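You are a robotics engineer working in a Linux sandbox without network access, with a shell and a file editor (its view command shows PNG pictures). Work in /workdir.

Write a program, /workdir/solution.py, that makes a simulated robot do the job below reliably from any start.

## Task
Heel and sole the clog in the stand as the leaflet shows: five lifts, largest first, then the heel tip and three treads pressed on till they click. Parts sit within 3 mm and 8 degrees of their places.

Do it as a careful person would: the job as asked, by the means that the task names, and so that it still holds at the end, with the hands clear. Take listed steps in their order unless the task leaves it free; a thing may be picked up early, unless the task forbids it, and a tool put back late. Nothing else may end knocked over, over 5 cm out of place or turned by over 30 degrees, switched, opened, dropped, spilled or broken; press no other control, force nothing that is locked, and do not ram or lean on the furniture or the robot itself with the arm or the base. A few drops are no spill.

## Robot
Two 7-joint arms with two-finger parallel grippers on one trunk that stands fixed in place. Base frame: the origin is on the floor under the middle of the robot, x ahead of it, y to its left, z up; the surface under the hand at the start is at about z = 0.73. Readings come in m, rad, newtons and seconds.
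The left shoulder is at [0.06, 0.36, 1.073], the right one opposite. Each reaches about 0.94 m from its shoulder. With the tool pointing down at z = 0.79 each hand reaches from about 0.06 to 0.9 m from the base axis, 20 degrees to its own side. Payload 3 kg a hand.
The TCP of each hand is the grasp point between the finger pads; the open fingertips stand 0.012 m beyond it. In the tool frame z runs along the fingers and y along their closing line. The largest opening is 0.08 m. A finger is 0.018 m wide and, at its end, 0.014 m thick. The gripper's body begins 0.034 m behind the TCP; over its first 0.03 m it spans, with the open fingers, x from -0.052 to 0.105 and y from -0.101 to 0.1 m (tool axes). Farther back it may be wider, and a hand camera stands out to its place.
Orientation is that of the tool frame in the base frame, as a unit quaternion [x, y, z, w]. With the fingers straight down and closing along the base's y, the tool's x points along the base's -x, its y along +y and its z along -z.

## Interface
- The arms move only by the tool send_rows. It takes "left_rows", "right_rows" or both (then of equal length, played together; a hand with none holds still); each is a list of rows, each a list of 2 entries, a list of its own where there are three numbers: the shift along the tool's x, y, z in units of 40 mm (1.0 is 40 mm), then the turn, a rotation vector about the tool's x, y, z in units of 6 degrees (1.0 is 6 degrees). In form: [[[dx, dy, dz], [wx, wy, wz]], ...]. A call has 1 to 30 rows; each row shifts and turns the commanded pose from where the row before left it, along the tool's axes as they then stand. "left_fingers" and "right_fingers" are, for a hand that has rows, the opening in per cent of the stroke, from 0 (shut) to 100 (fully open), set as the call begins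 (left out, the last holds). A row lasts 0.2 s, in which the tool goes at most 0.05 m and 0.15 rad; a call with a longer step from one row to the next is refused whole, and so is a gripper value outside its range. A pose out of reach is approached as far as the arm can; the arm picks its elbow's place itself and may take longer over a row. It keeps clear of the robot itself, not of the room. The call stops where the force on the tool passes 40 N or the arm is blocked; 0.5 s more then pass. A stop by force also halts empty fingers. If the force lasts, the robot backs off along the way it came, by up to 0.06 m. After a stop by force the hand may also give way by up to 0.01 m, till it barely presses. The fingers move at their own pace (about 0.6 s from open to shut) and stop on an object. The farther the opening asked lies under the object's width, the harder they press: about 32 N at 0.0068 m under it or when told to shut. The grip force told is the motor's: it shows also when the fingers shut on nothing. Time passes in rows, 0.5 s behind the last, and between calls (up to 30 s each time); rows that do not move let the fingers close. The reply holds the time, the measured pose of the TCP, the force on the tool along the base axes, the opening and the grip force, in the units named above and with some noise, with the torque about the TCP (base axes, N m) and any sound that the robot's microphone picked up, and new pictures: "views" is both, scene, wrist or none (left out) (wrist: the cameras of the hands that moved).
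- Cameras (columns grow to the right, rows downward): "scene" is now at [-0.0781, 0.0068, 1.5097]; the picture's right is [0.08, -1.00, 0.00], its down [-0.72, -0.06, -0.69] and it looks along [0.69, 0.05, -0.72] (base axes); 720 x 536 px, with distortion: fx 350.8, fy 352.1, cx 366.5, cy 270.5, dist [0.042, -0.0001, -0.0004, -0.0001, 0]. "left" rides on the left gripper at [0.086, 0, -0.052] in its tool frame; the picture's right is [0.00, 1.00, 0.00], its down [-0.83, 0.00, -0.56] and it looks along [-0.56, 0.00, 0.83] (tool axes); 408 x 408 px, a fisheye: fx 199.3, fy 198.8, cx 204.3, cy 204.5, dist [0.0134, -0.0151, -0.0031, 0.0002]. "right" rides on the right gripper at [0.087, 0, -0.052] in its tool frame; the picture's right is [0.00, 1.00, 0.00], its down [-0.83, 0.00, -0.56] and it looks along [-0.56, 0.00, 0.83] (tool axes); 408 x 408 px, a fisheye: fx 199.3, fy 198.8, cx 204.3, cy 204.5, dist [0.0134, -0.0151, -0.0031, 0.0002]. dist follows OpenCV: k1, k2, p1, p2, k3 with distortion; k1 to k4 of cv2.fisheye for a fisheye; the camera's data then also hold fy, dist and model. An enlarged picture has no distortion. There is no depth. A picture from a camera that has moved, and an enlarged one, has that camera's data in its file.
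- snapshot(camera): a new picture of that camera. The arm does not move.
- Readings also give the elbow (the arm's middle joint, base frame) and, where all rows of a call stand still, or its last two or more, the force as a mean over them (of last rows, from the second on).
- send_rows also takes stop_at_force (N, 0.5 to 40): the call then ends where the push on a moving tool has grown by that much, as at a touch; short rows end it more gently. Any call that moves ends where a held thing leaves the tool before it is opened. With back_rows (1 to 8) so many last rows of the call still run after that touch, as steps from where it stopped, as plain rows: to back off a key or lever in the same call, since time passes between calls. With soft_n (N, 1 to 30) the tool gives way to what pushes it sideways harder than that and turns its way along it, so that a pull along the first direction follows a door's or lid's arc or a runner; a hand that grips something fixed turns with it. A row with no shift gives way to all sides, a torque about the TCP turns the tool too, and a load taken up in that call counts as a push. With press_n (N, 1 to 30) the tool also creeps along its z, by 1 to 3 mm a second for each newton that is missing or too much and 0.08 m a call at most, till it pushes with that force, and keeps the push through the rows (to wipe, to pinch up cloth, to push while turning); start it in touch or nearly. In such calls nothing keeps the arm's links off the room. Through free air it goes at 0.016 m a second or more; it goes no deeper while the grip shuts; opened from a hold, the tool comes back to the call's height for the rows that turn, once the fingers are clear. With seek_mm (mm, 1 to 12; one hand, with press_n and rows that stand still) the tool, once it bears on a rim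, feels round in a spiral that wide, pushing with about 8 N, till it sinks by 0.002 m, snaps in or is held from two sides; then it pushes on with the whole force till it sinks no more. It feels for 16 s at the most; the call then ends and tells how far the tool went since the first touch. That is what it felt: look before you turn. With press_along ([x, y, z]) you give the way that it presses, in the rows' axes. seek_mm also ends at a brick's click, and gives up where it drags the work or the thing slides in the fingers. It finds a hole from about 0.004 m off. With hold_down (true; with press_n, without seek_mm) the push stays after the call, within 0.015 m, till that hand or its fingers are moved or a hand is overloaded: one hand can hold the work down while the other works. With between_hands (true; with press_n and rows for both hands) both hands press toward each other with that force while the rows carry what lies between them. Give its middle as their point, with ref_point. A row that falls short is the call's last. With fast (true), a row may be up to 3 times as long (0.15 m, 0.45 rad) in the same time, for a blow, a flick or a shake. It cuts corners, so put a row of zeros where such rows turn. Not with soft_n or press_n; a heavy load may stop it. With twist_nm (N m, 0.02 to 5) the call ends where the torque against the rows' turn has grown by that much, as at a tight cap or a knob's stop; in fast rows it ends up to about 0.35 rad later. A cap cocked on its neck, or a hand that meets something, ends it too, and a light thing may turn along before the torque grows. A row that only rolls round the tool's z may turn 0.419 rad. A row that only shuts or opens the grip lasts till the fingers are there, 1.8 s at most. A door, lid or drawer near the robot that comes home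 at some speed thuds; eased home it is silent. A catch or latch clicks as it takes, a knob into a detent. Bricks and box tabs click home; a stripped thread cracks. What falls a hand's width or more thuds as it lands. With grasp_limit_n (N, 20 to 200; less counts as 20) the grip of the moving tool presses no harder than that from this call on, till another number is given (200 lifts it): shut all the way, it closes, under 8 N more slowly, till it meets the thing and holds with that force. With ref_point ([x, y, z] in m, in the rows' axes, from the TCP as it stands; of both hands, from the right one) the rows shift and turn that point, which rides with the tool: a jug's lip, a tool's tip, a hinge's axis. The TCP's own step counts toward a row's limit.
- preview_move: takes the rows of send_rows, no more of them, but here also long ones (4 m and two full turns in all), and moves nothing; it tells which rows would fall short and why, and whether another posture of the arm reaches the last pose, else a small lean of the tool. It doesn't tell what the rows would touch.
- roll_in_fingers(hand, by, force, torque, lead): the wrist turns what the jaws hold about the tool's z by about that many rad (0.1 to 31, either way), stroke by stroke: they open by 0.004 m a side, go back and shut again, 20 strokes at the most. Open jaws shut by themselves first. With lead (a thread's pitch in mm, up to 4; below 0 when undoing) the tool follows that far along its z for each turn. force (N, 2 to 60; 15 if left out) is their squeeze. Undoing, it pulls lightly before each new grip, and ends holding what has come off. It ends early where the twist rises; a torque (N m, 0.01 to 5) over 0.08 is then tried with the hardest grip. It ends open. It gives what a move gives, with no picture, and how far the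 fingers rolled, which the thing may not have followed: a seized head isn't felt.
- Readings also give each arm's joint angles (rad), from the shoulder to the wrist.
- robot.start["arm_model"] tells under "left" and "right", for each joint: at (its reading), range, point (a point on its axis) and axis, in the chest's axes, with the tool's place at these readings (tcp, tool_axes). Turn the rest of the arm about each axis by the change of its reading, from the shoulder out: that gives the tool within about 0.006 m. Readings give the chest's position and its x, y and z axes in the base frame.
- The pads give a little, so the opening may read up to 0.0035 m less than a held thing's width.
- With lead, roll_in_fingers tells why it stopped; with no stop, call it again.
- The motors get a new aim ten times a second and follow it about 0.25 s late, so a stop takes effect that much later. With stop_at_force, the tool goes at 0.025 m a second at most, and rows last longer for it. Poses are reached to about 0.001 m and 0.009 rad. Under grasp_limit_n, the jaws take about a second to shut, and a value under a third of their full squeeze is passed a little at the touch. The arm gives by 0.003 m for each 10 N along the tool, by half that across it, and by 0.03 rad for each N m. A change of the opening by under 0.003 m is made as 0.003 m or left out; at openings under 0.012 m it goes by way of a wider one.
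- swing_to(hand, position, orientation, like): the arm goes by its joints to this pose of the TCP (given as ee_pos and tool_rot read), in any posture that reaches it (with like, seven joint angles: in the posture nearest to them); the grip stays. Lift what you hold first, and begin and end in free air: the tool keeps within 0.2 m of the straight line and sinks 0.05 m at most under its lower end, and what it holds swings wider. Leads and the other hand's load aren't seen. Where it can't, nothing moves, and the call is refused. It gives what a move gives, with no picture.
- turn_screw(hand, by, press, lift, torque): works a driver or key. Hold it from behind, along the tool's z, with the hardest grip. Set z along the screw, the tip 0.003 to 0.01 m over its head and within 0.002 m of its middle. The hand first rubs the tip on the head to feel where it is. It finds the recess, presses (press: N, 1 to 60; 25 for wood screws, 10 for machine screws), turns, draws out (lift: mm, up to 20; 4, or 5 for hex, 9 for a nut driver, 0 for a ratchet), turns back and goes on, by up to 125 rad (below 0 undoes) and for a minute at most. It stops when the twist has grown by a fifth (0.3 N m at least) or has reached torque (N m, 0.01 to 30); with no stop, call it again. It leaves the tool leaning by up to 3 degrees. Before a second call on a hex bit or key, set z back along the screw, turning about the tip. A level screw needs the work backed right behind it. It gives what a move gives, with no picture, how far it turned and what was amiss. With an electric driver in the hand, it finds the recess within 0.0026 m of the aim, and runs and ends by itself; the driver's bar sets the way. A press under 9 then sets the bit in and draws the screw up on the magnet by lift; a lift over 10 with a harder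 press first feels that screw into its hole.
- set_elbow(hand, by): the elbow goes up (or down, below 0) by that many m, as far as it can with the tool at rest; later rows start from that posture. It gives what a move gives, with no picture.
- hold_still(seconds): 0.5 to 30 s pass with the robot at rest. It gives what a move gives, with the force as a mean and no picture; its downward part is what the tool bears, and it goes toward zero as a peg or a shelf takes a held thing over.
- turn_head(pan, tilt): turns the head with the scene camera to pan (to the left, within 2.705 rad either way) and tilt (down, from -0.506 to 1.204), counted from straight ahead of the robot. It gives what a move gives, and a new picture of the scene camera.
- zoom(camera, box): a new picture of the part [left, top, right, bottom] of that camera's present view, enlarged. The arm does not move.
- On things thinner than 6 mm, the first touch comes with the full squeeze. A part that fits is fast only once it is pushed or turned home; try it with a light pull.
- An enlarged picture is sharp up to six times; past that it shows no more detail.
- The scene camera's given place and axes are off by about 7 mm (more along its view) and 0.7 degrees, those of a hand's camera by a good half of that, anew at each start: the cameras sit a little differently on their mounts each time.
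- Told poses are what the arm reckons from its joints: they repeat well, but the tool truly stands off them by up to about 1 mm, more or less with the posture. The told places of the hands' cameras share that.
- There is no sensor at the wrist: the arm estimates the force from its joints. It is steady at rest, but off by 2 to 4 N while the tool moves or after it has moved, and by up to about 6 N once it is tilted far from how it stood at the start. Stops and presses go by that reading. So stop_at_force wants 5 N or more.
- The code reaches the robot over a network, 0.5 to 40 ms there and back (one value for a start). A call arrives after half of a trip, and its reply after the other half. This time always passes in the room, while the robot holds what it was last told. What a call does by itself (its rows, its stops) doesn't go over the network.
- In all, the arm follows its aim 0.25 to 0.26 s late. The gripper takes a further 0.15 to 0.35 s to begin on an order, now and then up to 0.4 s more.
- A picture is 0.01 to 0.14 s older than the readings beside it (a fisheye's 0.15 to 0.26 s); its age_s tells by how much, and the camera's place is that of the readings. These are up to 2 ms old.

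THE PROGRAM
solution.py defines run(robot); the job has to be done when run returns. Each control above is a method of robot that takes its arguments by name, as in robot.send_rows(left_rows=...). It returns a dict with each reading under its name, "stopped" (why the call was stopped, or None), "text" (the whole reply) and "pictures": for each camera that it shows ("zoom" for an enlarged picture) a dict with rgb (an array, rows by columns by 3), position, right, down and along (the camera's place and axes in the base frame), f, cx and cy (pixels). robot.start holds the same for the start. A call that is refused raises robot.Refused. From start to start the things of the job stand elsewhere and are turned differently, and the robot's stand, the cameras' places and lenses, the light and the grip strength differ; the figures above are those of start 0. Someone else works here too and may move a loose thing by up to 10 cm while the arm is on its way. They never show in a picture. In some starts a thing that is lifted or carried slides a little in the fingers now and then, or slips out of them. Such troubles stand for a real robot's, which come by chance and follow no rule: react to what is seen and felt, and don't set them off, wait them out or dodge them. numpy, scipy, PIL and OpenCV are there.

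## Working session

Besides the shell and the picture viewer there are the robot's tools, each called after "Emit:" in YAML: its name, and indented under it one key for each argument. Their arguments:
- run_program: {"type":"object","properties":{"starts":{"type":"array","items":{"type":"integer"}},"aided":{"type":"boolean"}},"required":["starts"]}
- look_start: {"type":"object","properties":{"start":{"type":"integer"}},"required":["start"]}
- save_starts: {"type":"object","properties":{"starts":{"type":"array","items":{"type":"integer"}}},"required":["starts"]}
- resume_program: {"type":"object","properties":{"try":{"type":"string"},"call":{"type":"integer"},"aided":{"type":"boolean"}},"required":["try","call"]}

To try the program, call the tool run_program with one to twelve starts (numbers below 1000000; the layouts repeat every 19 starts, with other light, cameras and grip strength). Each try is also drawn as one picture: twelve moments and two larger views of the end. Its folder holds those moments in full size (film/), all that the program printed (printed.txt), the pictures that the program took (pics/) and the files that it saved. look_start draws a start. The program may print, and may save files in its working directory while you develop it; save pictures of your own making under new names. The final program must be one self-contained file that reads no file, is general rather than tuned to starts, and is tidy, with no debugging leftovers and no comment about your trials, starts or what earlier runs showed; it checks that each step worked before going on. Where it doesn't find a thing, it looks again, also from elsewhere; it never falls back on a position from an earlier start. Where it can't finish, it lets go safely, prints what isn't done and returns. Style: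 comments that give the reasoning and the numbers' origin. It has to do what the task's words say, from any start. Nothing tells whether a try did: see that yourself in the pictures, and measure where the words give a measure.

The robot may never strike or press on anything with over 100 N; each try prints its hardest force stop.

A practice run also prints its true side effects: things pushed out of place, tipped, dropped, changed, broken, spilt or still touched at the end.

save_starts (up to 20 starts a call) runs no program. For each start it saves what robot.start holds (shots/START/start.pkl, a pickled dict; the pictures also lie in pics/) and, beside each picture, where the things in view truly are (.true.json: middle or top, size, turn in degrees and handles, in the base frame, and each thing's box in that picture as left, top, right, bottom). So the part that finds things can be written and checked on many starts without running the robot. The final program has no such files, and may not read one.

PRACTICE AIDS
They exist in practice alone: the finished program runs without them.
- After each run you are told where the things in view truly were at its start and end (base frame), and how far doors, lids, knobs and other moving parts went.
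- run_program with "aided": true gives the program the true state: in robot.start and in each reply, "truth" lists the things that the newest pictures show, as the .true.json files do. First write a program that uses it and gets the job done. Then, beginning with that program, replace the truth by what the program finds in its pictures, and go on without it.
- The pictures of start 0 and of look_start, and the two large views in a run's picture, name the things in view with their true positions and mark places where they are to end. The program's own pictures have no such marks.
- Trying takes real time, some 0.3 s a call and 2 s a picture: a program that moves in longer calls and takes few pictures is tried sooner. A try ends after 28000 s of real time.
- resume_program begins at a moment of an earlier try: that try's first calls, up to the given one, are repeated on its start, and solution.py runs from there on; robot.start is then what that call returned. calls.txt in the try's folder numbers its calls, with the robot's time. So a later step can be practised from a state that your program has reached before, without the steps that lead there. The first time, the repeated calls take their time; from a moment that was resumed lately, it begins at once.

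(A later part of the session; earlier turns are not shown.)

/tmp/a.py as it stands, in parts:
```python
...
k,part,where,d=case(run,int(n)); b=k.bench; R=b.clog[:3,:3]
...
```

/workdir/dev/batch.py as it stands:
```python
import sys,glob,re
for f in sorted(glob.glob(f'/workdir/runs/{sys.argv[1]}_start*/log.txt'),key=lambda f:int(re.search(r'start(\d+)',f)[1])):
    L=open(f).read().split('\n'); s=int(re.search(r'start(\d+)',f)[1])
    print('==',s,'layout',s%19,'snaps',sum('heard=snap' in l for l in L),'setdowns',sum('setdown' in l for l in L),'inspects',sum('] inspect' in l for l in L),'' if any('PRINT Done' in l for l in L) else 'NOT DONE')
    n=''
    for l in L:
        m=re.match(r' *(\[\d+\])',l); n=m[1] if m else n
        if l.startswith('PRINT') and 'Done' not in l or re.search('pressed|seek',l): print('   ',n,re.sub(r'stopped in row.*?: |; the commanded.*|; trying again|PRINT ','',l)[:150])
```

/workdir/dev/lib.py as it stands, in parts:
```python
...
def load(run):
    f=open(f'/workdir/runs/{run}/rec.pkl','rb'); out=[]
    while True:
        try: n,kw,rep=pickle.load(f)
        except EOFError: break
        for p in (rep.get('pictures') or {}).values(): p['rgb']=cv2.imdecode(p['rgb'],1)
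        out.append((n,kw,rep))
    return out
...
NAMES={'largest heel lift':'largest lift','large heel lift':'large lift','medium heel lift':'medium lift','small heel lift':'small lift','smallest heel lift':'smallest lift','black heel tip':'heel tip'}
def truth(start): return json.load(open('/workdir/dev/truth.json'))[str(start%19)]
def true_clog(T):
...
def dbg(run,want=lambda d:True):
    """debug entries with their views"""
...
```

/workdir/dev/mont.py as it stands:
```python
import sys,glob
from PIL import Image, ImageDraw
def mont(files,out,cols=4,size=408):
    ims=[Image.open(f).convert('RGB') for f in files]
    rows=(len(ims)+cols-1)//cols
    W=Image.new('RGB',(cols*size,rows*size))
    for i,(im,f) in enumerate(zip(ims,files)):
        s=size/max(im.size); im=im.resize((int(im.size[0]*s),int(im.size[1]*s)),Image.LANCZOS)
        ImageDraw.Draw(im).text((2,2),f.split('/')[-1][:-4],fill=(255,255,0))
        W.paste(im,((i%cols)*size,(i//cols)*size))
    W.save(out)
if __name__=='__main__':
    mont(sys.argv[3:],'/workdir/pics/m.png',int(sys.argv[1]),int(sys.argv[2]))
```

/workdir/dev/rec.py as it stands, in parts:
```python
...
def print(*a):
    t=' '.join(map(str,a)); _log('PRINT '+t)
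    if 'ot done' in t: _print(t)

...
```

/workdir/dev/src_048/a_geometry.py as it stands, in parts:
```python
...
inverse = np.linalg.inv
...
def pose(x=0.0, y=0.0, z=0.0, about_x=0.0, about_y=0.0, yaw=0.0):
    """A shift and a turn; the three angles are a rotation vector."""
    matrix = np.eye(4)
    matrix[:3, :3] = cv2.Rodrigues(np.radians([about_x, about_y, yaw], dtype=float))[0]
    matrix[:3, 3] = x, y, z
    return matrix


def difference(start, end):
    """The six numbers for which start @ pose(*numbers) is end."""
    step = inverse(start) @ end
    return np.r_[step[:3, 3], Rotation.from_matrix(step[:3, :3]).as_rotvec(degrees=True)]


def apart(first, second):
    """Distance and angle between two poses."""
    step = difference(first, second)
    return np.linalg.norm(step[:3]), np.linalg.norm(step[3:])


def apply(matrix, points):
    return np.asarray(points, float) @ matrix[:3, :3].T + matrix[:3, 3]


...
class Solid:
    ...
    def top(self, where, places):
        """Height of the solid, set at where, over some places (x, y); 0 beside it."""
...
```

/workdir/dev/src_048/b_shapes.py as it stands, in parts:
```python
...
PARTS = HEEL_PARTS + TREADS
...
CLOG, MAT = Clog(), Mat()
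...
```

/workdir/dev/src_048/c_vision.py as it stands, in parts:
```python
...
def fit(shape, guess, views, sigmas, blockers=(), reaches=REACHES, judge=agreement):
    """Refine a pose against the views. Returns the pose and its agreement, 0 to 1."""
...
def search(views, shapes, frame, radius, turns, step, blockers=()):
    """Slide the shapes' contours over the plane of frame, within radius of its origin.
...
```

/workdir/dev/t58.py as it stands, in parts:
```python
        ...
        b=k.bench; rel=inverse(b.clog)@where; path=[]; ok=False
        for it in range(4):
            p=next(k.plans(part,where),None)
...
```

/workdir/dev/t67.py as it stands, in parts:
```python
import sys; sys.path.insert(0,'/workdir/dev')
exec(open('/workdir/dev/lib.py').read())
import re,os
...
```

Emit:
run_program:
  starts: [403,581,521,596,576,549,500,542,242,591,585,563]
  aided: true

```text
start 403: the program ran to its end; ended at 754 s after 334 calls; force stops 0; side effects: none; picture: runs/056_start403/film.png
truly, at the start (base frame, m): largest heel lift middle [0.66, 0.173, 0.741], turned -82.0 degrees; large heel lift middle [0.498, 0.291, 0.741], turned 122.0 degrees; medium heel lift middle [0.511, 0.2, 0.741], turned 67.0 degrees; small heel lift middle [0.734, 0.138, 0.741], turned 169.0 degrees; smallest heel lift middle [0.76, 0.269, 0.741], turned -3.0 degrees; black heel tip middle [0.716, -0.065, 0.741], turned -12.0 degrees; ball tread middle [0.541, -0.298, 0.741], turned 95.0 degrees; front tread middle [0.549, -0.458, 0.735], turned 62.0 degrees; toe plate middle [0.51, -0.204, 0.741], turned 117.0 degrees; unfinished wooden clog middle [0.575, -0.02, 0.792], turned -90.0 degrees; finished wooden clog middle [0.702, -0.245, 0.778],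 turned -90.0 degrees; iron shoe stand middle [0.575, -0.02, 0.774], turned -90.0 degrees; green shorts middle [0.746, 0.512, 0.763], its own corners (two of the hem, then the upper outer ends) [[0.7, 0.523, 0.731], [0.709, 0.394, 0.731], [0.814, 0.394, 0.736], [0.839, 0.543, 0.732]], the middle of its top edge [0.766, 0.437, 0.731], 18% lying open; teal work mat middle [0.63, -0.02, 0.733], turned -90.0 degrees
truly, at the end (base frame, m): largest heel lift middle [0.576, 0.072, 0.781], turned -90.0 degrees; large heel lift middle [0.576, 0.071, 0.791], turned -90.0 degrees; medium heel lift middle [0.576, 0.069, 0.801], turned -90.0 degrees; small heel lift middle [0.576, 0.068, 0.811], turned -90.0 degrees; smallest heel lift middle [0.576, 0.067, 0.821], turned -90.0 degrees; black heel tip middle [0.576, 0.066, 0.832], turned -90.0 degrees; ball tread middle [0.576, -0.047, 0.831], turned -90.0 degrees; front tread middle [0.576, -0.081, 0.831], turned -91.0 degrees; toe plate middle [0.576, -0.115, 0.831], turned -90.0 degrees; green shorts middle [0.746, 0.512, 0.763], its own corners (two of the hem, then the upper outer ends) [[0.7, 0.523, 0.731], [0.709, 0.394, 0.731], [0.814, 0.394, 0.736], [0.839, 0.543, 0.732]], the middle of its top edge [0.766, 0.437, 0.731], 18% lying open

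start 581: the program ran to its end; ended at 741 s after 324 calls; force stops 0; side effects: none; picture: runs/056_start581/film.png
truly, at the start (base frame, m): largest heel lift middle [0.791, 0.028, 0.741], turned 176.0 degrees; large heel lift middle [0.589, 0.21, 0.739], turned 77.0 degrees; medium heel lift middle [0.858, 0.271, 0.741], turned -172.0 degrees; small heel lift middle [0.796, -0.065, 0.741], turned 60.0 degrees; smallest heel lift middle [0.68, 0.168, 0.741], turned 11.0 degrees; black heel tip middle [0.838, 0.19, 0.741], turned -131.0 degrees; ball tread middle [0.739, -0.4, 0.738], turned -102.0 degrees; front tread middle [0.585, -0.32, 0.739], turned 109.0 degrees; toe plate middle [0.45, -0.156, 0.735], turned 103.0 degrees; unfinished wooden clog middle [0.675, -0.02, 0.792], turned -90.0 degrees; finished wooden clog middle [0.802, -0.245, 0.778], turned -90.0 degrees; iron shoe stand middle [0.675, -0.02, 0.774], turned -90.0 degrees; teal work mat middle [0.73, -0.02, 0.733], turned -90.0 degrees
truly, at the end (base frame, m): largest heel lift middle [0.676, 0.071, 0.781], turned -90.0 degrees; large heel lift middle [0.676, 0.07, 0.791], turned -90.0 degrees; medium heel lift middle [0.676, 0.069, 0.801], turned -90.0 degrees; small heel lift middle [0.676, 0.068, 0.811], turned -90.0 degrees; smallest heel lift middle [0.676, 0.067, 0.821], turned -90.0 degrees; black heel tip middle [0.676, 0.066, 0.832], turned -90.0 degrees; ball tread middle [0.676, -0.047, 0.831], turned -90.0 degrees; front tread middle [0.676, -0.081, 0.831], turned -90.0 degrees; toe plate middle [0.676, -0.115, 0.831], turned -90.0 degrees

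start 521: the program ran to its end; ended at 830 s after 357 calls; force stops 0; side effects: none; picture: runs/056_start521/film.png
truly, at the start (base frame, m): largest heel lift middle [0.715, 0.258, 0.741], turned -61.0 degrees; large heel lift middle [0.559, 0.417, 0.741], turned -146.0 degrees; medium heel lift middle [0.586, 0.333, 0.741], turned 12.0 degrees; small heel lift middle [0.678, 0.035, 0.741], turned 30.0 degrees; smallest heel lift middle [0.741, 0.39, 0.741], turned -158.0 degrees; black heel tip middle [0.738, 0.155, 0.741], turned -46.0 degrees; ball tread middle [0.453, -0.034, 0.735], turned 168.0 degrees; front tread middle [0.394, -0.166, 0.735], turned -143.0 degrees; toe plate middle [0.562, -0.284, 0.74], turned -21.0 degrees; finished wooden clog middle [0.702, -0.145, 0.778], turned -90.0 degrees; unfinished wooden clog middle [0.575, 0.08, 0.792], turned -90.0 degrees; iron shoe stand middle [0.575, 0.08, 0.774], turned -90.0 degrees; clog leaflet middle [0.897, 0.036, 0.863], turned -94.0 degrees; teal work mat middle [0.63, 0.08, 0.733], turned -90.0 degrees
truly, at the end (base frame, m): largest heel lift middle [0.576, 0.17, 0.781], turned -90.0 degrees; large heel lift middle [0.576, 0.169, 0.791], turned -90.0 degrees; medium heel lift middle [0.576, 0.168, 0.801], turned -90.0 degrees; small heel lift middle [0.576, 0.167, 0.811], turned -89.0 degrees; smallest heel lift middle [0.576, 0.166, 0.821], turned -90.0 degrees; black heel tip middle [0.576, 0.165, 0.832], turned -90.0 degrees; ball tread middle [0.576, 0.052, 0.831], turned -90.0 degrees; front tread middle [0.576, 0.018, 0.831], turned -90.0 degrees; toe plate middle [0.576, -0.016, 0.831], turned -91.0 degrees

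start 596: the program ran to its end; ended at 720 s after 326 calls; force stops 0; side effects: none; picture: runs/056_start596/film.png
truly, at the start (base frame, m): largest heel lift middle [0.81, 0.073, 0.741], turned -82.0 degrees; large heel lift middle [0.73, 0.201, 0.741], turned -64.0 degrees; medium heel lift middle [0.692, 0.089, 0.741], turned -151.0 degrees; small heel lift middle [0.827, -0.021, 0.741], turned 138.0 degrees; smallest heel lift middle [0.836, 0.153, 0.741], turned -152.0 degrees; black heel tip middle [0.887, -0.113, 0.741], turned -109.0 degrees; ball tread middle [0.701, -0.328, 0.741], turned -32.0 degrees; front tread middle [0.755, -0.496, 0.739], turned -15.0 degrees; toe plate middle [0.603, -0.406, 0.735], turned -141.0 degrees; unfinished wooden clog middle [0.725, -0.12, 0.792], turned -90.0 degrees; iron shoe stand middle [0.725, -0.12, 0.774], turned -90.0 degrees; finished wooden clog middle [0.852, -0.345, 0.778], turned -90.0 degrees
truly, at the end (base frame, m): largest heel lift middle [0.726, -0.029, 0.781], turned -90.0 degrees; large heel lift middle [0.727, -0.029, 0.791], turned -90.0 degrees; medium heel lift middle [0.726, -0.03, 0.801], turned -90.0 degrees; small heel lift middle [0.726, -0.031, 0.811], turned -90.0 degrees; smallest heel lift middle [0.727, -0.032, 0.821], turned -90.0 degrees; black heel tip middle [0.726, -0.033, 0.832], turned -90.0 degrees; ball tread middle [0.727, -0.147, 0.831], turned -90.0 degrees; front tread middle [0.727, -0.181, 0.831], turned -90.0 degrees; toe plate middle [0.727, -0.215, 0.831], turned -90.0 degrees

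start 576: the program ran to its end; ended at 856 s after 366 calls; force stops 0; side effects: none; picture: runs/056_start576/film.png
truly, at the start (base frame, m): largest heel lift middle [0.765, 0.08, 0.741], turned 98.0 degrees; large heel lift middle [0.641, 0.263, 0.741], turned -74.0 degrees; medium heel lift middle [0.59, 0.065, 0.739], turned -177.0 degrees; small heel lift middle [0.842, 0.115, 0.741], turned -84.0 degrees; smallest heel lift middle [0.74, 0.241, 0.741], turned 89.0 degrees; black heel tip middle [0.843, 0.039, 0.741], turned 164.0 degrees; ball tread middle [0.586, -0.402, 0.739], turned 15.0 degrees; front tread middle [0.628, -0.297, 0.741], turned -9.0 degrees; toe plate middle [0.665, -0.504, 0.735], turned -71.0 degrees; unfinished wooden clog middle [0.675, -0.07, 0.792], turned -90.0 degrees; finished wooden clog middle [0.802, -0.295, 0.778], turned -90.0 degrees; iron shoe stand middle [0.675, -0.07, 0.774], turned -90.0 degrees; teal work mat middle [0.73, -0.07, 0.733], turned -90.0 degrees
truly, at the end (base frame, m): largest heel lift middle [0.676, 0.02, 0.781], turned -90.0 degrees; large heel lift middle [0.676, 0.019, 0.791], turned -90.0 degrees; medium heel lift middle [0.676, 0.018, 0.801], turned -90.0 degrees; small heel lift middle [0.677, 0.017, 0.811], turned -90.0 degrees; smallest heel lift middle [0.677, 0.016, 0.821], turned -90.0 degrees; black heel tip middle [0.676, 0.015, 0.832], turned -90.0 degrees; ball tread middle [0.676, -0.098, 0.831], turned -90.0 degrees; front tread middle [0.676, -0.132, 0.831], turned -90.0 degrees; toe plate middle [0.676, -0.166, 0.831], turned -90.0 degrees

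start 549: the program ran to its end; ended at 707 s after 329 calls; force stops 0; side effects: none; picture: runs/056_start549/film.png
truly, at the start (base frame, m): largest heel lift middle [0.788, 0.28, 0.741], turned -95.0 degrees; large heel lift middle [0.541, 0.291, 0.74], turned -119.0 degrees; medium heel lift middle [0.535, 0.099, 0.739], turned 6.0 degrees; small heel lift middle [0.717, 0.162, 0.741], turned -128.0 degrees; smallest heel lift middle [0.68, 0.355, 0.741], turned -88.0 degrees; black heel tip middle [0.742, 0.018, 0.741], turned 137.0 degrees; ball tread middle [0.478, -0.08, 0.735], turned -115.0 degrees; front tread middle [0.609, -0.107, 0.741], turned 6.0 degrees; toe plate middle [0.673, -0.095, 0.741], turned 168.0 degrees; finished wooden clog middle [0.752, -0.145, 0.778], turned -90.0 degrees; unfinished wooden clog middle [0.625, 0.08, 0.792], turned -90.0 degrees; iron shoe stand middle [0.625, 0.08, 0.774], turned -90.0 degrees; teal work mat middle [0.68, 0.08, 0.733], turned -90.0 degrees
truly, at the end (base frame, m): largest heel lift middle [0.626, 0.17, 0.781], turned -90.0 degrees; large heel lift middle [0.626, 0.169, 0.791], turned -90.0 degrees; medium heel lift middle [0.626, 0.168, 0.801], turned -90.0 degrees; small heel lift middle [0.626, 0.167, 0.811], turned -89.0 degrees; smallest heel lift middle [0.626, 0.166, 0.821], turned -90.0 degrees; black heel tip middle [0.626, 0.165, 0.832], turned -90.0 degrees; ball tread middle [0.626, 0.051, 0.831], turned -90.0 degrees; front tread middle [0.627, 0.017, 0.831], turned -90.0 degrees; toe plate middle [0.627, -0.017, 0.831], turned -90.0 degrees

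start 500: the program ran to its end; ended at 607 s after 291 calls; force stops 0; side effects: none; picture: runs/056_start500/film.png
truly, at the start (base frame, m): largest heel lift middle [0.765, 0.08, 0.741], turned 98.0 degrees; large heel lift middle [0.641, 0.263, 0.741], turned -74.0 degrees; medium heel lift middle [0.59, 0.065, 0.739], turned -177.0 degrees; small heel lift middle [0.842, 0.115, 0.741], turned -84.0 degrees; smallest heel lift middle [0.74, 0.241, 0.741], turned 89.0 degrees; black heel tip middle [0.843, 0.039, 0.741], turned 164.0 degrees; ball tread middle [0.586, -0.402, 0.739], turned 15.0 degrees; front tread middle [0.628, -0.297, 0.741], turned -9.0 degrees; toe plate middle [0.665, -0.504, 0.735], turned -71.0 degrees; unfinished wooden clog middle [0.675, -0.07, 0.792], turned -90.0 degrees; finished wooden clog middle [0.802, -0.295, 0.778], turned -90.0 degrees; iron shoe stand middle [0.675, -0.07, 0.774], turned -90.0 degrees
truly, at the end (base frame, m): largest heel lift middle [0.677, 0.021, 0.781], turned -90.0 degrees; large heel lift middle [0.676, 0.019, 0.791], turned -90.0 degrees; medium heel lift middle [0.676, 0.019, 0.801], turned -90.0 degrees; small heel lift middle [0.676, 0.017, 0.811], turned -90.0 degrees; smallest heel lift middle [0.676, 0.016, 0.821], turned -90.0 degrees; black heel tip middle [0.676, 0.016, 0.832], turned -90.0 degrees; ball tread middle [0.676, -0.098, 0.831], turned -90.0 degrees; front tread middle [0.676, -0.132, 0.831], turned -90.0 degrees; toe plate middle [0.676, -0.166, 0.831], turned -90.0 degrees

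start 542: the program ran to its end; ended at 941 s after 399 calls; force stops 0; side effects: none; picture: runs/056_start542/film.png
truly, at the start (base frame, m): largest heel lift middle [0.652, 0.237, 0.741], turned 166.0 degrees; large heel lift middle [0.587, 0.376, 0.741], turned -164.0 degrees; medium heel lift middle [0.506, 0.212, 0.741], turned -98.0 degrees; small heel lift middle [0.735, 0.252, 0.741], turned -155.0 degrees; smallest heel lift middle [0.702, 0.331, 0.741], turned 93.0 degrees; black heel tip middle [0.694, 0.02, 0.741], turned -74.0 degrees; ball tread middle [0.585, -0.284, 0.741], turned 22.0 degrees; front tread middle [0.61, -0.158, 0.741], turned 49.0 degrees; toe plate middle [0.497, -0.33, 0.74], turned 29.0 degrees; finished wooden clog middle [0.702, -0.195, 0.778], turned -90.0 degrees; unfinished wooden clog middle [0.575, 0.03, 0.792], turned -90.0 degrees; iron shoe stand middle [0.575, 0.03, 0.774], turned -90.0 degrees; teal work mat middle [0.63, 0.03, 0.733], turned -90.0 degrees
truly, at the end (base frame, m): largest heel lift middle [0.577, 0.119, 0.781], turned -90.0 degrees; large heel lift middle [0.577, 0.118, 0.791], turned -90.0 degrees; medium heel lift middle [0.576, 0.117, 0.801], turned -89.0 degrees; small heel lift middle [0.576, 0.116, 0.811], turned -89.0 degrees; smallest heel lift middle [0.576, 0.115, 0.821], turned -89.0 degrees; black heel tip middle [0.576, 0.115, 0.832], turned -90.0 degrees; ball tread middle [0.576, 0.001, 0.831], turned -90.0 degrees; front tread middle [0.576, -0.033, 0.831], turned -90.0 degrees; toe plate middle [0.576, -0.067, 0.831], turned -90.0 degrees; green shorts middle [0.746, 0.562, 0.763], its own corners (two of the hem, then the upper outer ends) [[0.701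, 0.573, 0.731], [0.709, 0.444, 0.731], [0.814, 0.444, 0.736], [0.839, 0.593, 0.732]], the middle of its top edge [0.766, 0.487, 0.731], 18% lying open

start 242: the program ran to its end; ended at 707 s after 325 calls; force stops 0; side effects: none; picture: runs/056_start242/film.png
truly, at the start (base frame, m): largest heel lift middle [0.66, 0.173, 0.741], turned -82.0 degrees; large heel lift middle [0.671, 0.313, 0.741], turned -90.0 degrees; medium heel lift middle [0.557, 0.169, 0.741], turned 45.0 degrees; small heel lift middle [0.679, 0.088, 0.741], turned 19.0 degrees; smallest heel lift middle [0.572, 0.352, 0.739], turned 1.0 degrees; black heel tip middle [0.741, -0.015, 0.741], turned -37.0 degrees; ball tread middle [0.533, -0.221, 0.741], turned -11.0 degrees; front tread middle [0.569, -0.296, 0.741], turned -90.0 degrees; toe plate middle [0.598, -0.214, 0.741], turned 89.0 degrees; unfinished wooden clog middle [0.575, -0.02, 0.792], turned -90.0 degrees; iron shoe stand middle [0.575, -0.02, 0.774], turned -90.0 degrees; finished wooden clog middle [0.702, -0.245, 0.778], turned -90.0 degrees; green shorts middle [0.746, 0.512, 0.763], its own corners (two of the hem, then the upper outer ends) [[0.7, 0.523, 0.731], [0.709, 0.394, 0.731], [0.814, 0.394, 0.736], [0.839, 0.543, 0.732]], the middle of its top edge [0.766, 0.437, 0.731], 18% lying open; teal work mat middle [0.63, -0.02, 0.733], turned -90.0 degrees
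truly, at the end (base frame, m): largest heel lift middle [0.577, 0.069, 0.781], turned -90.0 degrees; large heel lift middle [0.576, 0.068, 0.791], turned -90.0 degrees; medium heel lift middle [0.576, 0.067, 0.801], turned -90.0 degrees; small heel lift middle [0.576, 0.067, 0.811], turned -90.0 degrees; smallest heel lift middle [0.576, 0.065, 0.821], turned -90.0 degrees; black heel tip middle [0.576, 0.064, 0.832], turned -90.0 degrees; ball tread middle [0.576, -0.049, 0.831], turned -90.0 degrees; front tread middle [0.576, -0.083, 0.831], turned -90.0 degrees; toe plate middle [0.576, -0.117, 0.831], turned -90.0 degrees; green shorts middle [0.746, 0.512, 0.763], its own corners (two of the hem, then the upper outer ends) [[0.7, 0.523, 0.731], [0.709, 0.394, 0.731], [0.814, 0.394, 0.736], [0.839, 0.543, 0.732]], the middle of its top edge [0.766, 0.437, 0.731], 18% lying open

start 591: the program ran to its end; ended at 1128 s after 432 calls; force stops 0; side effects: none; picture: runs/056_start591/film.png
truly, at the start (base frame, m): largest heel lift middle [0.71, 0.073, 0.741], turned -82.0 degrees; large heel lift middle [0.572, 0.252, 0.739], turned 3.0 degrees; medium heel lift middle [0.62, 0.071, 0.741], turned -85.0 degrees; small heel lift middle [0.736, -0.07, 0.741], turned 7.0 degrees; smallest heel lift middle [0.539, 0.116, 0.739], turned 131.0 degrees; black heel tip middle [0.779, -0.183, 0.741], turned -114.0 degrees; ball tread middle [0.645, -0.499, 0.739], turned 135.0 degrees; front tread middle [0.472, -0.415, 0.735], turned -165.0 degrees; toe plate middle [0.561, -0.43, 0.741], turned -142.0 degrees; unfinished wooden clog middle [0.625, -0.12, 0.792], turned -90.0 degrees; iron shoe stand middle [0.625, -0.12, 0.774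], turned -90.0 degrees; finished wooden clog middle [0.752, -0.345, 0.778], turned -90.0 degrees; teal work mat middle [0.68, -0.12, 0.733], turned -90.0 degrees
truly, at the end (base frame, m): largest heel lift middle [0.625, -0.03, 0.781], turned -90.0 degrees; large heel lift middle [0.625, -0.031, 0.791], turned -90.0 degrees; medium heel lift middle [0.625, -0.032, 0.801], turned -90.0 degrees; small heel lift middle [0.625, -0.033, 0.811], turned -89.0 degrees; smallest heel lift middle [0.625, -0.034, 0.821], turned -90.0 degrees; black heel tip middle [0.625, -0.035, 0.832], turned -90.0 degrees; ball tread middle [0.626, -0.148, 0.831], turned -90.0 degrees; front tread middle [0.626, -0.182, 0.831], turned -90.0 degrees; toe plate middle [0.626, -0.216, 0.831], turned -90.0 degrees

start 585: the program ran to its end; ended at 637 s after 293 calls; force stops 0; side effects: none; picture: runs/056_start585/film.png
truly, at the start (base frame, m): largest heel lift middle [0.662, 0.138, 0.741], turned -82.0 degrees; large heel lift middle [0.504, 0.264, 0.741], turned 39.0 degrees; medium heel lift middle [0.49, 0.073, 0.739], turned -2.0 degrees; small heel lift middle [0.695, 0.008, 0.741], turned -29.0 degrees; smallest heel lift middle [0.71, 0.255, 0.741], turned 57.0 degrees; black heel tip middle [0.733, -0.101, 0.741], turned 36.0 degrees; ball tread middle [0.404, -0.171, 0.735], turned 16.0 degrees; front tread middle [0.485, -0.417, 0.739], turned -126.0 degrees; toe plate middle [0.601, -0.318, 0.741], turned 169.0 degrees; unfinished wooden clog middle [0.575, -0.07, 0.792], turned -90.0 degrees; iron shoe stand middle [0.575, -0.07, 0.774], turned -90.0 degrees; green shorts middle [0.746, 0.463, 0.763], its own corners (two of the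 hem, then the upper outer ends) [[0.7, 0.473, 0.731], [0.709, 0.344, 0.731], [0.813, 0.345, 0.736], [0.839, 0.493, 0.732]], the middle of its top edge [0.766, 0.387, 0.731], 18% lying open; finished wooden clog middle [0.702, -0.295, 0.778], turned -90.0 degrees; teal work mat middle [0.63, -0.07, 0.733], turned -90.0 degrees
truly, at the end (base frame, m): largest heel lift middle [0.577, 0.02, 0.781], turned -90.0 degrees; large heel lift middle [0.577, 0.019, 0.791], turned -90.0 degrees; medium heel lift middle [0.576, 0.017, 0.801], turned -90.0 degrees; small heel lift middle [0.577, 0.016, 0.811], turned -90.0 degrees; smallest heel lift middle [0.577, 0.016, 0.821], turned -90.0 degrees; black heel tip middle [0.576, 0.015, 0.832], turned -90.0 degrees; ball tread middle [0.576, -0.099, 0.831], turned -90.0 degrees; front tread middle [0.576, -0.133, 0.831], turned -90.0 degrees; toe plate middle [0.576, -0.167, 0.831], turned -90.0 degrees; green shorts middle [0.746, 0.463, 0.763], its own corners (two of the hem, then the upper outer ends) [[0.7, 0.473, 0.731], [0.709, 0.344, 0.731], [0.813, 0.345, 0.736], [0.839, 0.493, 0.732]], the middle of its top edge [0.766, 0.387, 0.731], 18% lying open; finished wooden clog middle [0.702, -0.295, 0.778], turned -90.0 degrees

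start 563: the program ran to its end; ended at 691 s after 318 calls; force stops 0; side effects: none; picture: runs/056_start563/film.png
truly, at the start (base frame, m): largest heel lift middle [0.791, 0.176, 0.741], turned -75.0 degrees; large heel lift middle [0.587, 0.289, 0.741], turned -114.0 degrees; medium heel lift middle [0.601, 0.199, 0.741], turned -65.0 degrees; small heel lift middle [0.712, 0.159, 0.741], turned 161.0 degrees; smallest heel lift middle [0.728, 0.253, 0.741], turned -179.0 degrees; black heel tip middle [0.742, -0.083, 0.741], turned 137.0 degrees; ball tread middle [0.544, -0.36, 0.74], turned -41.0 degrees; front tread middle [0.498, -0.164, 0.735], turned -132.0 degrees; toe plate middle [0.583, -0.274, 0.741], turned 67.0 degrees; finished wooden clog middle [0.752, -0.245, 0.778], turned -90.0 degrees; unfinished wooden clog middle [0.625, -0.02, 0.792], turned -90.0 degrees; iron shoe stand middle [0.625, -0.02, 0.774], turned -90.0 degrees; teal work mat middle [0.68, -0.02, 0.733], turned -90.0 degrees; green shorts middle [0.796, 0.512, 0.763], its own corners (two of the hem, then the upper outer ends) [[0.75, 0.523, 0.731], [0.759, 0.394, 0.731], [0.864, 0.394, 0.736], [0.889, 0.543, 0.732]], the middle of its top edge [0.816, 0.437, 0.731], 18% lying open
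truly, at the end (base frame, m): largest heel lift middle [0.626, 0.071, 0.781], turned -90.0 degrees; large heel lift middle [0.626, 0.071, 0.791], turned -90.0 degrees; medium heel lift middle [0.626, 0.069, 0.801], turned -90.0 degrees; small heel lift middle [0.626, 0.068, 0.811], turned -90.0 degrees; smallest heel lift middle [0.626, 0.068, 0.821], turned -90.0 degrees; black heel tip middle [0.626, 0.066, 0.832], turned -90.0 degrees; ball tread middle [0.627, -0.047, 0.831], turned -90.0 degrees; front tread middle [0.627, -0.081, 0.831], turned -90.0 degrees; toe plate middle [0.627, -0.115, 0.831], turned -90.0 degrees
```

```bash
cd /workdir; python3 dev/batch.py 051
```

```text
(no output)
```

```bash
cd /workdir; python3 dev/batch.py 056
python3 - <<'EOF'
import glob,re,numpy as np
# margins of the scores on the normal path
for tag,pat in (('posts',r'posts .*\]\), ([\d.]+)\)'),('grip',r'\] grip .*\]\), ([\d.]+), '),('last',r'\] last .*\]\), ([\d.]+), '),('seat',r'\] seat .*\]\), ([\d.]+)\)')):
    v=[(float(m[1]),f.split('/')[1],l.split(' ((')[0]) for f in glob.glob('runs/05[06]_start*/log.txt') for l in open(f) if (m:=re.search(pat,l))]
    v.sort(); print(tag,len(v),np.percentile([x[0] for x in v],[1,5,50]),v[:5])
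EOF
```

```text
== 242 layout 14 snaps 4 setdowns 3 inspects 12 
== 403 layout 4 snaps 4 setdowns 3 inspects 12 
== 500 layout 6 snaps 4 setdowns 1 inspects 10 
== 521 layout 8 snaps 4 setdowns 4 inspects 15 
    [34] largest lift: it has moved
== 542 layout 10 snaps 4 setdowns 4 inspects 16 
    [116] small lift: it has moved
    [240] toe plate: it has moved
== 549 layout 17 snaps 4 setdowns 3 inspects 12 
== 563 layout 12 snaps 4 setdowns 2 inspects 11 
    [281] front tread: it has shifted in the fingers
== 576 layout 6 snaps 4 setdowns 1 inspects 13 
    [42] largest lift: the held thing left the tool
    [173] smallest lift: the held thing left the tool
    [272] toe plate: the held thing left the tool
== 581 layout 11 snaps 4 setdowns 1 inspects 12 
    [34] largest lift: it has moved
== 585 layout 15 snaps 4 setdowns 1 inspects 10 
== 591 layout 2 snaps 4 setdowns 2 inspects 16 
    [145] small lift: it sits on top of its posts
    [158] [158] seek small lift (([ 2.88,  0.05, -0.64,  0.4 , -0.22, -0.1 ]), 'time: 344.7\nleft_ee_pos: [0.3792, 0.4801, 1.0003]\nleft_tool_rot: [0.001, 1.0, 
    [162] small lift: it is not on its place
== 596 layout 7 snaps 4 setdowns 2 inspects 12 
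    [234] toe plate: it has moved
posts 213 [0.6912 0.76   0.88  ] [(0.64, '056_start591', '[138] posts small lift'), (0.67, '050_start409', '[262] posts toe plate'), (0.69, '056_start591', '[150] posts small lift'), (0.7, '050_start406', '[216] posts heel tip'), (0.7, '050_start407', '[265] posts toe plate')]Traceback (most recent call last):
  File "<stdin>", line 5, in <module>
    return _quantile_unchecked(
        a, q, axis, out, overwrite_input, method, keepdims, weights)
    return _ureduce(a,
                    func=_quantile_ureduce_func,
    ...<5 lines>...
                    overwrite_input=overwrite_input,
                    method=method)
    r = func(a, **kwargs)
    result = _quantile(arr,
                       quantiles=q,
    ...<2 lines>...
                       out=out,
                       weights=wgt)
    slices_having_nans = np.isnan(arr[-1, ...])
                                  ~~~^^^^^^^^^
IndexError: index -1 is out of bounds for axis 0 with size 0
```

```bash
cd /workdir; awk '/locate small lift/{p=1} /locate smallest/{p=0} p' runs/056_start591/log.txt | cut -c1-190; ls runs/056_start591/d1[2-6]*.jpg | xargs -n1 basename | tr '\n' ' '
```

```text
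[101] locate small lift 
[103] inspect small lift {'small lift': (0.99), 'smallest lift': (0.31), 'ball tread': (0.29), 'front tread': (0.29)}
      truth [736. -70. 741.] rel [-50. 110.   5.] tilt 0
[109] plan small lift ('right', 'cost', 45, 'yaw', 0, 'tilt', 20, 57, 0, ([ 7.5,  0. , 16.9]))
[111] last small lift (([-0.24, -1.03, -0.23, -0.21,  0.18, -0.34]), 1.0, (1.0))
[117] grip small lift (([ 0.8 , -0.1 ,  0.07,  0.24, -0.03,  0.1 ]), (0.98), 44.8)
[117] setdown small lift (([470.  , -70.  , 731.34]), 0, 0.0)
[122] locate small lift 
[124] inspect small lift {'small lift': (1.0), 'smallest lift': (0.33), 'heel tip': (0.45), 'ball tread': (0.27), 'front tread': (0.25)}
      truth [472. -69. 735.] rel [ -52. -154.   -1.] tilt 0
[127] plan small lift ('right', 'cost', 0, 'yaw', 0, 'tilt', 0, 57, 0, ([ 8. , -0. , 14.5]))
[129] last small lift (([ 0.34,  0.25,  0.14, -0.1 ,  0.28, -0.06]), 0.99, (1.0))
[135] grip small lift (([-0.01, -0.24,  0.16, -0.03,  0.03,  0.09]), (0.98), 45.2)
[137] grip small lift (([-0.04,  0.02, -0.03, -0.03, -0.08, -0.07]), (0.98), 45.2)
[138] posts small lift (([-1.05, -1.69, -0.02,  0.02, -0.  ,  0.11]), 0.64)
[140] grip small lift (([ 0.15, -0.01,  0.1 ,  0.05, -0.19, -0.15]), (0.97), 45.2)
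   [145] send_rows: stopped=stopped in row 7 (right hand): the force on the tool changed by as much as was asked; the commanded pose now l heard=None
[145] touch small lift (([ -0.18,  -0.78, -26.46,   0.2 ,   0.26,  -0.01]), (26.0), False)
PRINT small lift: it sits on top of its posts; trying again
[149] grip small lift (([-0.16,  0.01, -0.1 , -0.04,  0.18,  0.15]), (0.98), 45.2)
[150] posts small lift (([-0.27, -0.2 ,  0.01, -0.01,  0.  , -0.15]), 0.69)
[152] grip small lift (([ 0.17, -0.01,  0.1 ,  0.06, -0.19, -0.14]), (0.98), 45.2)
   [157] send_rows: stopped=stopped in row 7 (right hand): the force on the tool changed by as much as was asked; the commanded pose now l heard=None
[157] touch small lift (([  0.08,   0.07, -26.45,  -0.01,  -0.14,  -0.1 ]), (26.0), False)
   [158] send_rows: stopped=stopped in row 10 (right hand): it sank and bears again, or is held from two sides; the commanded pose is now  heard=None
[158] seek small lift (([ 2.88,  0.05, -0.64,  0.4 , -0.22, -0.1 ]), 'time: 344.7\nleft_ee_pos: [0.3792, 0.4801, 1.0003]\nleft_tool_rot: [0.001, 1.0, -0.001, 0.0]\nleft_ft_force: [-1.0, 0.3,
[159] down small lift (([ 2.88,  0.05, -0.64,  0.4 , -0.22, -0.1 ]), False, [-0.1, -0.1, 0.3])
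[162] seat small lift (([ 3.32,  0.02,  1.06,  0.11, -0.61,  0.11]), 0.84)
PRINT small lift: it is not on its place; trying again
[164] seat small lift (([ 3.37,  0.03,  1.2 ,  0.2 , -0.68,  0.06]), 0.83)
[164] locate small lift 
[182] inspect small lift {'small lift': (0.42), 'smallest lift': (0.42), 'heel tip': (0.36), 'toe plate': (0.42), 'ball tread': (0.35), 'front tread': (0.33)}
      truth [625. -33. 811.] rel [-85.   1.  75.] tilt 0
[192] inspect small lift {'small lift': (0.41), 'smallest lift': (0.47), 'heel tip': (0.41), 'toe plate': (0.42), 'ball tread': (0.34), 'front tread': (0.38)}
      truth [625. -33. 811.] rel [-85.   1.  75.] tilt 0
[201] inspect small lift {'small lift': (0.28), 'smallest lift': (0.28), 'heel tip': (0.26), 'toe plate': (0.36), 'ball tread': (0.28), 'front tread': (0.28)}
      truth [625. -33. 811.] rel [-85.   1.  75.] tilt 0
[210] inspect small lift {'small lift': (0.27), 'smallest lift': (0.26), 'toe plate': (0.26), 'ball tread': (0.28), 'front tread': (0.25)}
      truth [625. -33. 811.] rel [-85.   1.  75.] tilt 0
[237] inspect small lift {'small lift': (0.7), 'smallest lift': (0.61), 'heel tip': (0.54), 'toe plate': (0.47), 'ball tread': (0.5), 'front tread': (0.52)}
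[249] refined small lift [-0.7  0.4 -1.6  2.2  4.3  0. ]
[249] refined smallest lift [ -1.5  -1.7  -4.1 -15.1  -2.3  -2.1]
      truth [625. -33. 811.] rel [-87.  -1.  73.] tilt 0
[252] plan small lift ('left', 'cost', 2, 'yaw', 180, 'tilt', 0, 57, 0, ([ 8. , -0. , 14.5]))
[254] last small lift (([-0.56,  0.27,  0.07,  0.31,  1.5 ,  0.43]), 0.88, (0.5))
[260] grip small lift (([-0.11,  0.22, -0.18, -0.08,  0.36,  0.03]), (0.97), 45.2)
[262] grip small lift (([ 0.04, -0.01, -0.01, -0.01,  0.05,  0.02]), (0.99), 45.2)
[263] posts small lift (([ 0.09,  0.32, -0.63,  0.06, -0.16,  0.61]), 0.73)
[265] grip small lift (([-0.04, -0.  ,  0.01, -0.01, -0.03,  0.05]), (1.0), 45.2)
[267] touch small lift (([ -0.8 ,   0.25, -20.1 ,  -0.13,   0.07,  -0.05]), (26.0), False)
[268] down small lift (([ 0.08, -0.46, -0.21, -0.13,  0.07, -0.05]), False, [-1.4, 0.8, 0.2])
[271] seat small lift (([-0.  , -0.31,  0.07, -0.05,  0.36, -0.04]), 0.79)
d124_inspect.jpg d129_last.jpg d135_grip.jpg d137_grip.jpg d138_posts.jpg d140_grip.jpg d149_grip.jpg d150_posts.jpg d152_grip.jpg d162_seat.jpg d164_seat.jpg 
```

```bash
cd /workdir; grep "posts" runs/056_start591/log.txt | cut -c1-120; python3 dev/mont.py 3 430 runs/056_start591/d138_posts.jpg runs/056_start591/d150_posts.jpg runs/056_start591/d162_seat.jpg
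```

```text
[43] posts largest lift (([ 0.55,  0.71, -0.78,  0.13, -0.2 ,  0.3 ]), 0.83)
[68] posts large lift (([ 0.4 , -0.61, -0.11, -0.05, -0.05, -0.24]), 0.87)
[92] posts medium lift (([-0.08,  0.41, -0.19,  0.05, -0.09,  0.22]), 0.94)
[138] posts small lift (([-1.05, -1.69, -0.02,  0.02, -0.  ,  0.11]), 0.64)
PRINT small lift: it sits on top of its posts; trying again
[150] posts small lift (([-0.27, -0.2 ,  0.01, -0.01,  0.  , -0.15]), 0.69)
[263] posts small lift (([ 0.09,  0.32, -0.63,  0.06, -0.16,  0.61]), 0.73)
[289] posts smallest lift (([ 0.41, -0.71, -0.18, -0.06, -0.04, -0.17]), 0.84)
[337] posts heel tip (([ 1.19, -1.01, -0.11, -0.02,  0.  , -0.24]), 0.81)
[363] posts toe plate (([-0.13,  0.29, -0.59,  0.03,  0.04, -0.2 ]), 0.82)
[391] posts ball tread (([ 0.11,  0.26, -0.16,  0.03, -0.01,  0.28]), 0.89)
[419] posts front tread (([-0.69,  0.29, -0.09, -0.01, -0.  ,  0.04]), 0.92)
```

View /workdir/pics/m.png

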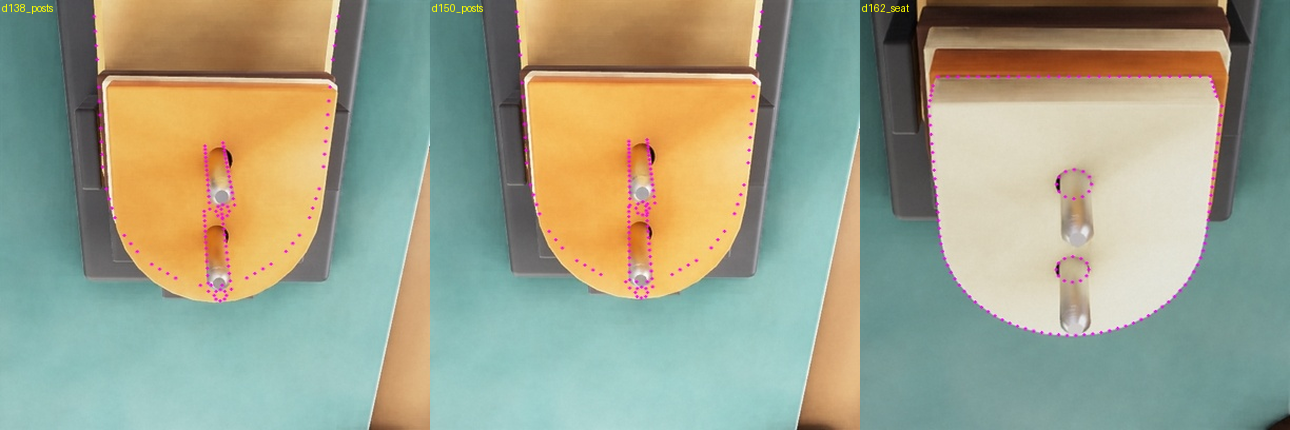

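```bash
cd /workdir; export OMP_NUM_THREADS=1; cat > dev/t68.py <<'EOF'
import sys; sys.path.insert(0,'/workdir/dev')
exec(open('/workdir/dev/lib.py').read())
SIG=(2, 2, 0.4, 0.1, 0.1, 0.5)
def old(g,v,bl): return max((fit(CLOG,g,[v],SIG,bl,r) for r in ((3.0, 2.0, 1.2, 0.8), (8.0, 5.0, 3.0, 2.0, 1.2, 0.8))),key=score_of)
def new(g,v,bl):
    w,s=old(g,v,bl)
    return max([(w,s)]+[fit(CLOG,w@pose(x=x),[v],SIG,bl,(1.2,0.8,0.8)) for x in (-3,-1.5,1.5,3)],key=lambda r:r[1]-0.005*apart(r[0],w)[0])
rng=np.random.default_rng(0); out=[]
for run in sys.argv[1:]:
    ds=dbg(run,lambda d:d['tag'] in('posts','grip'))
    for i,d in enumerate(ds):
        if d['tag']!='posts': continue
        part=d['part']; v=d['view']; w0=d['where']; held=ds[i-1]['where']
        bl=[(p.solid,w0@p.seat,1.0) for p in PARTS[:PARTS.index(part)]]+[(part.solid,held,2.0)]
        T=d['truth']; t=next((T[k] for k in('unfinished wooden clog',) if k in T),None)
        ref,sr=max((fit(CLOG,w0@pose(x=x),[v],SIG,bl,(1.2,0.8,0.8)) for x in np.arange(-4,4.1,1)),key=score_of)
        e=difference(ref,w0)[0]; tx=apply(inverse(ref),1000*np.array(t['centre']))[0] if t else np.nan
        row=[e,sr,tx]
        for k in range(2):
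            g=ref@pose(*rng.normal(0,1.6,2)); a=old(g,v,bl); b=new(g,v,bl); row+=[difference(ref,a[0])[0],difference(ref,b[0])[0]]
        out.append(row)
        if max(abs(e),abs(row[4]),abs(row[6]))>0.8 or abs(tx)>2: print(run,d['n'],part.name,np.round(row,2),flush=True)
o=np.array(out); print(len(o),'logged off>1:',(abs(o[:,0])>1).sum(),'old off>1',(abs(o[:,[3,5]])>1).sum(),'new',(abs(o[:,[4,6]])>1).sum(),'rms old/new',np.sqrt((o[:,[3,5]]**2).mean()),np.sqrt((o[:,[4,6]]**2).mean()),'truth x',np.nanmean(o[:,2]),np.nanstd(o[:,2]))
EOF
(python3 dev/t68.py $(ls runs | grep ^056_) > /tmp/a.txt 2>&1 & python3 dev/t68.py $(ls runs | grep '^050_' | grep -v 403) > /tmp/b.txt 2>&1; wait); cat /tmp/a.txt /tmp/b.txt
```

```text
056_start563 199 heel tip [-2.46  0.81 -1.99 -2.45 -1.25 -2.51 -1.28]
056_start591 138 small lift [-2.64  0.9  -0.49 -2.61 -0.   -0.02 -0.02]
056_start591 150 small lift [-2.72  0.86 -0.32 -0.05 -0.07 -2.7   0.  ]
056_start591 337 heel tip [-1.3   0.82 -1.83  1.2  -0.07 -0.04 -0.04]
112 logged off>1: 4 old off>1 8 new 2 rms old/new 0.45433040352397036 0.12428337553433914 truth x -0.23687644601653965 0.5251732653479468
050_start401 221 heel tip [-2.63  0.79 -3.   -1.3  -0.03  0.03 -1.32]
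050_start404 193 heel tip [-2.35  0.86 -2.05 -0.02 -2.43 -0.   -0.  ]
050_start406 216 heel tip [-1.33  0.83 -1.56  1.24  0.02 -1.23  0.05]
101 logged off>1: 3 old off>1 6 new 2 rms old/new 0.3447947695182833 0.19746154232153057 truth x -0.35185967004236385 0.6136195190041752
```

```bash
cd /workdir; export OMP_NUM_THREADS=1; grep -n "HOLE_RADIUS =\|PIN_RADIUS.*=" src/b_shapes.py; cat > dev/t69.py <<'EOF'
import sys; sys.path.insert(0,'/workdir/dev')
exec(open('/workdir/dev/lib.py').read())
SIG=(2, 2, 0.4, 0.1, 0.1, 0.5)
RS=((3.0, 2.0, 1.2, 0.8), (8.0, 5.0, 3.0, 2.0, 1.2, 0.8))
def old(g,v,bl,top): return max((fit(CLOG,g,[v],SIG,bl,r) for r in RS),key=score_of)[0]
def lift(g,v,bl,top):
    w,s=max((fit(top,g@top.seat,[v],(3,3,0.4,0.3,0.3,2),bl[-1:],r) for r in RS),key=score_of)
    return pose(*(w-g@top.seat)[:2,3])@g
def A(g,v,bl,top): return fit(CLOG,lift(g,v,bl,top),[v],SIG,bl,(1.2,0.8,0.8))[0]
def A2(g,v,bl,top): return fit(CLOG,lift(g,v,bl,top),[v],(0.5,0.5)+SIG[2:],bl,(1.2,0.8))[0]
def A3(g,v,bl,top): return fit(CLOG,lift(g,v,bl,top),[v],(0.5,0.5)+SIG[2:],bl,(0.8,0.8))[0]
M=[old,lift,A,A2,A3]
rng=np.random.default_rng(0); out=[]
for run in sys.argv[2:]:
    ds=dbg(run,lambda d:d['tag'] in('posts','grip'))
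    for i,d in enumerate(ds):
        part=d['part']
        if d['tag']!='posts' or not 0<PARTS.index(part)<6: continue
        v=d['view']; w0=d['where']; held=ds[i-1]['where']; top=PARTS[PARTS.index(part)-1]
        bl=[(p.solid,w0@p.seat,1.0) for p in PARTS[:PARTS.index(part)]]+[(part.solid,held,2.0)]
        t=d['truth'].get('unfinished wooden clog')
        if not t: continue
        c=1000*np.array(t['centre']); ref=w0.copy(); ref[:2,3]=c[:2]
        for k in range(2):
            g=w0@pose(apply(inverse(w0),c)[0],0,0)@pose(*rng.normal(0,1.3,2))
            row=[PARTS.index(part)]
            for m in M: w=m(g,v,bl,top); row+=[apply(inverse(w),c)[0],difference(w0,w)[1]]
            out.append(row)
np.save(sys.argv[1],np.array(out))
EOF
(python3 dev/t69.py /tmp/a.npy $(ls runs | grep '^056_\|^047_') > /tmp/a.txt 2>&1 & python3 dev/t69.py /tmp/b.npy $(ls runs | grep '^050_\|^049_' | grep -v 403) > /tmp/b.txt 2>&1; wait); cat /tmp/a.txt /tmp/b.txt; python3 - <<'EOF'
import numpy as np
o=np.r_[np.load('/tmp/a.npy'),np.load('/tmp/b.npy')]; print(len(o))
for j,n in enumerate('old lift A A2 A3'.split()):
    x,y=o[:,1+2*j],o[:,2+2*j]; print(n,'x mean %.2f sd %.2f'%(x.mean(),x.std()),'>1.5:',(abs(x)>1.5).sum(),'>2:',(abs(x)>2).sum(),'max %.1f'%abs(x).max(),'| y sd %.2f max %.1f'%(y.std(),abs(y).max()),'by layer',[round(x[o[:,0]==k].std(),2).item() for k in range(1,6)])
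EOF
```

```text
15:HOLE_RADIUS, PIN_RADIUS, PIN_END_RADIUS = 2.87, 2.46, 1.29
316
old x mean -0.28 sd 0.64 >1.5: 12 >2: 2 max 2.6 | y sd 0.08 max 0.4 by layer [0.51, 0.47, 0.68, 0.63, 0.74]
lift x mean -0.30 sd 0.96 >1.5: 26 >2: 12 max 5.9 | y sd 0.55 max 3.3 by layer [0.66, 0.53, 1.09, 1.36, 0.77]
A x mean -0.21 sd 0.85 >1.5: 16 >2: 11 max 5.4 | y sd 0.32 max 2.5 by layer [0.52, 0.47, 0.94, 1.26, 0.71]
A2 x mean -0.21 sd 0.86 >1.5: 19 >2: 11 max 5.7 | y sd 0.41 max 3.0 by layer [0.52, 0.47, 0.94, 1.28, 0.7]
A3 x mean -0.20 sd 0.86 >1.5: 19 >2: 11 max 5.9 | y sd 0.43 max 3.0 by layer [0.55, 0.47, 0.95, 1.3, 0.68]
```

```bash
cd /workdir; export OMP_NUM_THREADS=1; python3 - <<'EOF'
s=open('dev/t69.py').read()
i=s.index('def lift('); j=s.index('rng=')
s=s[:i]+'''_c={}
def cands(g,v,bl):
    k=(id(v),g.tobytes())
    if k not in _c:
        _c.clear(); _c[k]=[fit(CLOG,g,[v],SIG,bl,r) for r in RS]+[fit(CLOG,g@pose(x=x),[v],SIG,bl,(2.0,1.2,0.8)) for x in(-2.5,2.5)]
    return _c[k]
def pen(p,n=4): return lambda g,v,bl,top: max(cands(g,v,bl)[:n],key=lambda r:r[1]-p*apart(r[0],g)[0])[0]
M=[pen(0,2),pen(0),pen(0.02),pen(0.04),pen(0.07)]
'''+s[j:]
s=s.replace('range(2)','range(4)').replace('rng.normal(0,1.3,2)','rng.normal(0,1.3,2)*(k>0)')
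open('dev/t70.py','w').write(s)
EOF
(python3 dev/t70.py /tmp/a.npy $(ls runs | grep '^056_\|^047_') > /tmp/a.txt 2>&1 & python3 dev/t70.py /tmp/b.npy $(ls runs | grep '^050_\|^049_' | grep -v 403) > /tmp/b.txt 2>&1; wait); cat /tmp/a.txt /tmp/b.txt; python3 - <<'EOF'
import numpy as np
o=np.r_[np.load('/tmp/a.npy'),np.load('/tmp/b.npy')]; print(len(o))
for j,n in enumerate('old p0 p02 p04 p07'.split()):
    x,y=o[:,1+2*j],o[:,2+2*j]; print(n,'x mean %.2f sd %.2f'%(x.mean(),x.std()),'>1.5:',[(abs(x[o[:,0]==k])>1.5).sum().item() for k in range(1,6)],'>2:',[(abs(x[o[:,0]==k])>2).sum().item() for k in range(1,6)],'max %.1f'%abs(x).max(),'by layer',[round(x[o[:,0]==k].std(),2).item() for k in range(1,6)])
EOF
```

```text
632
old x mean -0.30 sd 0.63 >1.5: [4, 0, 6, 0, 11] >2: [0, 0, 3, 0, 1] max 3.0 by layer [0.51, 0.47, 0.78, 0.45, 0.74]
p0 x mean -0.31 sd 0.65 >1.5: [4, 0, 6, 0, 17] >2: [0, 0, 3, 0, 3] max 3.0 by layer [0.51, 0.47, 0.76, 0.45, 0.85]
p02 x mean -0.30 sd 0.63 >1.5: [4, 0, 6, 0, 13] >2: [0, 0, 3, 0, 1] max 3.0 by layer [0.51, 0.47, 0.76, 0.45, 0.77]
p04 x mean -0.30 sd 0.62 >1.5: [4, 0, 6, 0, 10] >2: [0, 0, 3, 0, 1] max 3.0 by layer [0.51, 0.47, 0.76, 0.45, 0.73]
p07 x mean -0.30 sd 0.61 >1.5: [4, 0, 6, 0, 8] >2: [0, 0, 3, 0, 0] max 2.8 by layer [0.51, 0.47, 0.76, 0.45, 0.69]
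```

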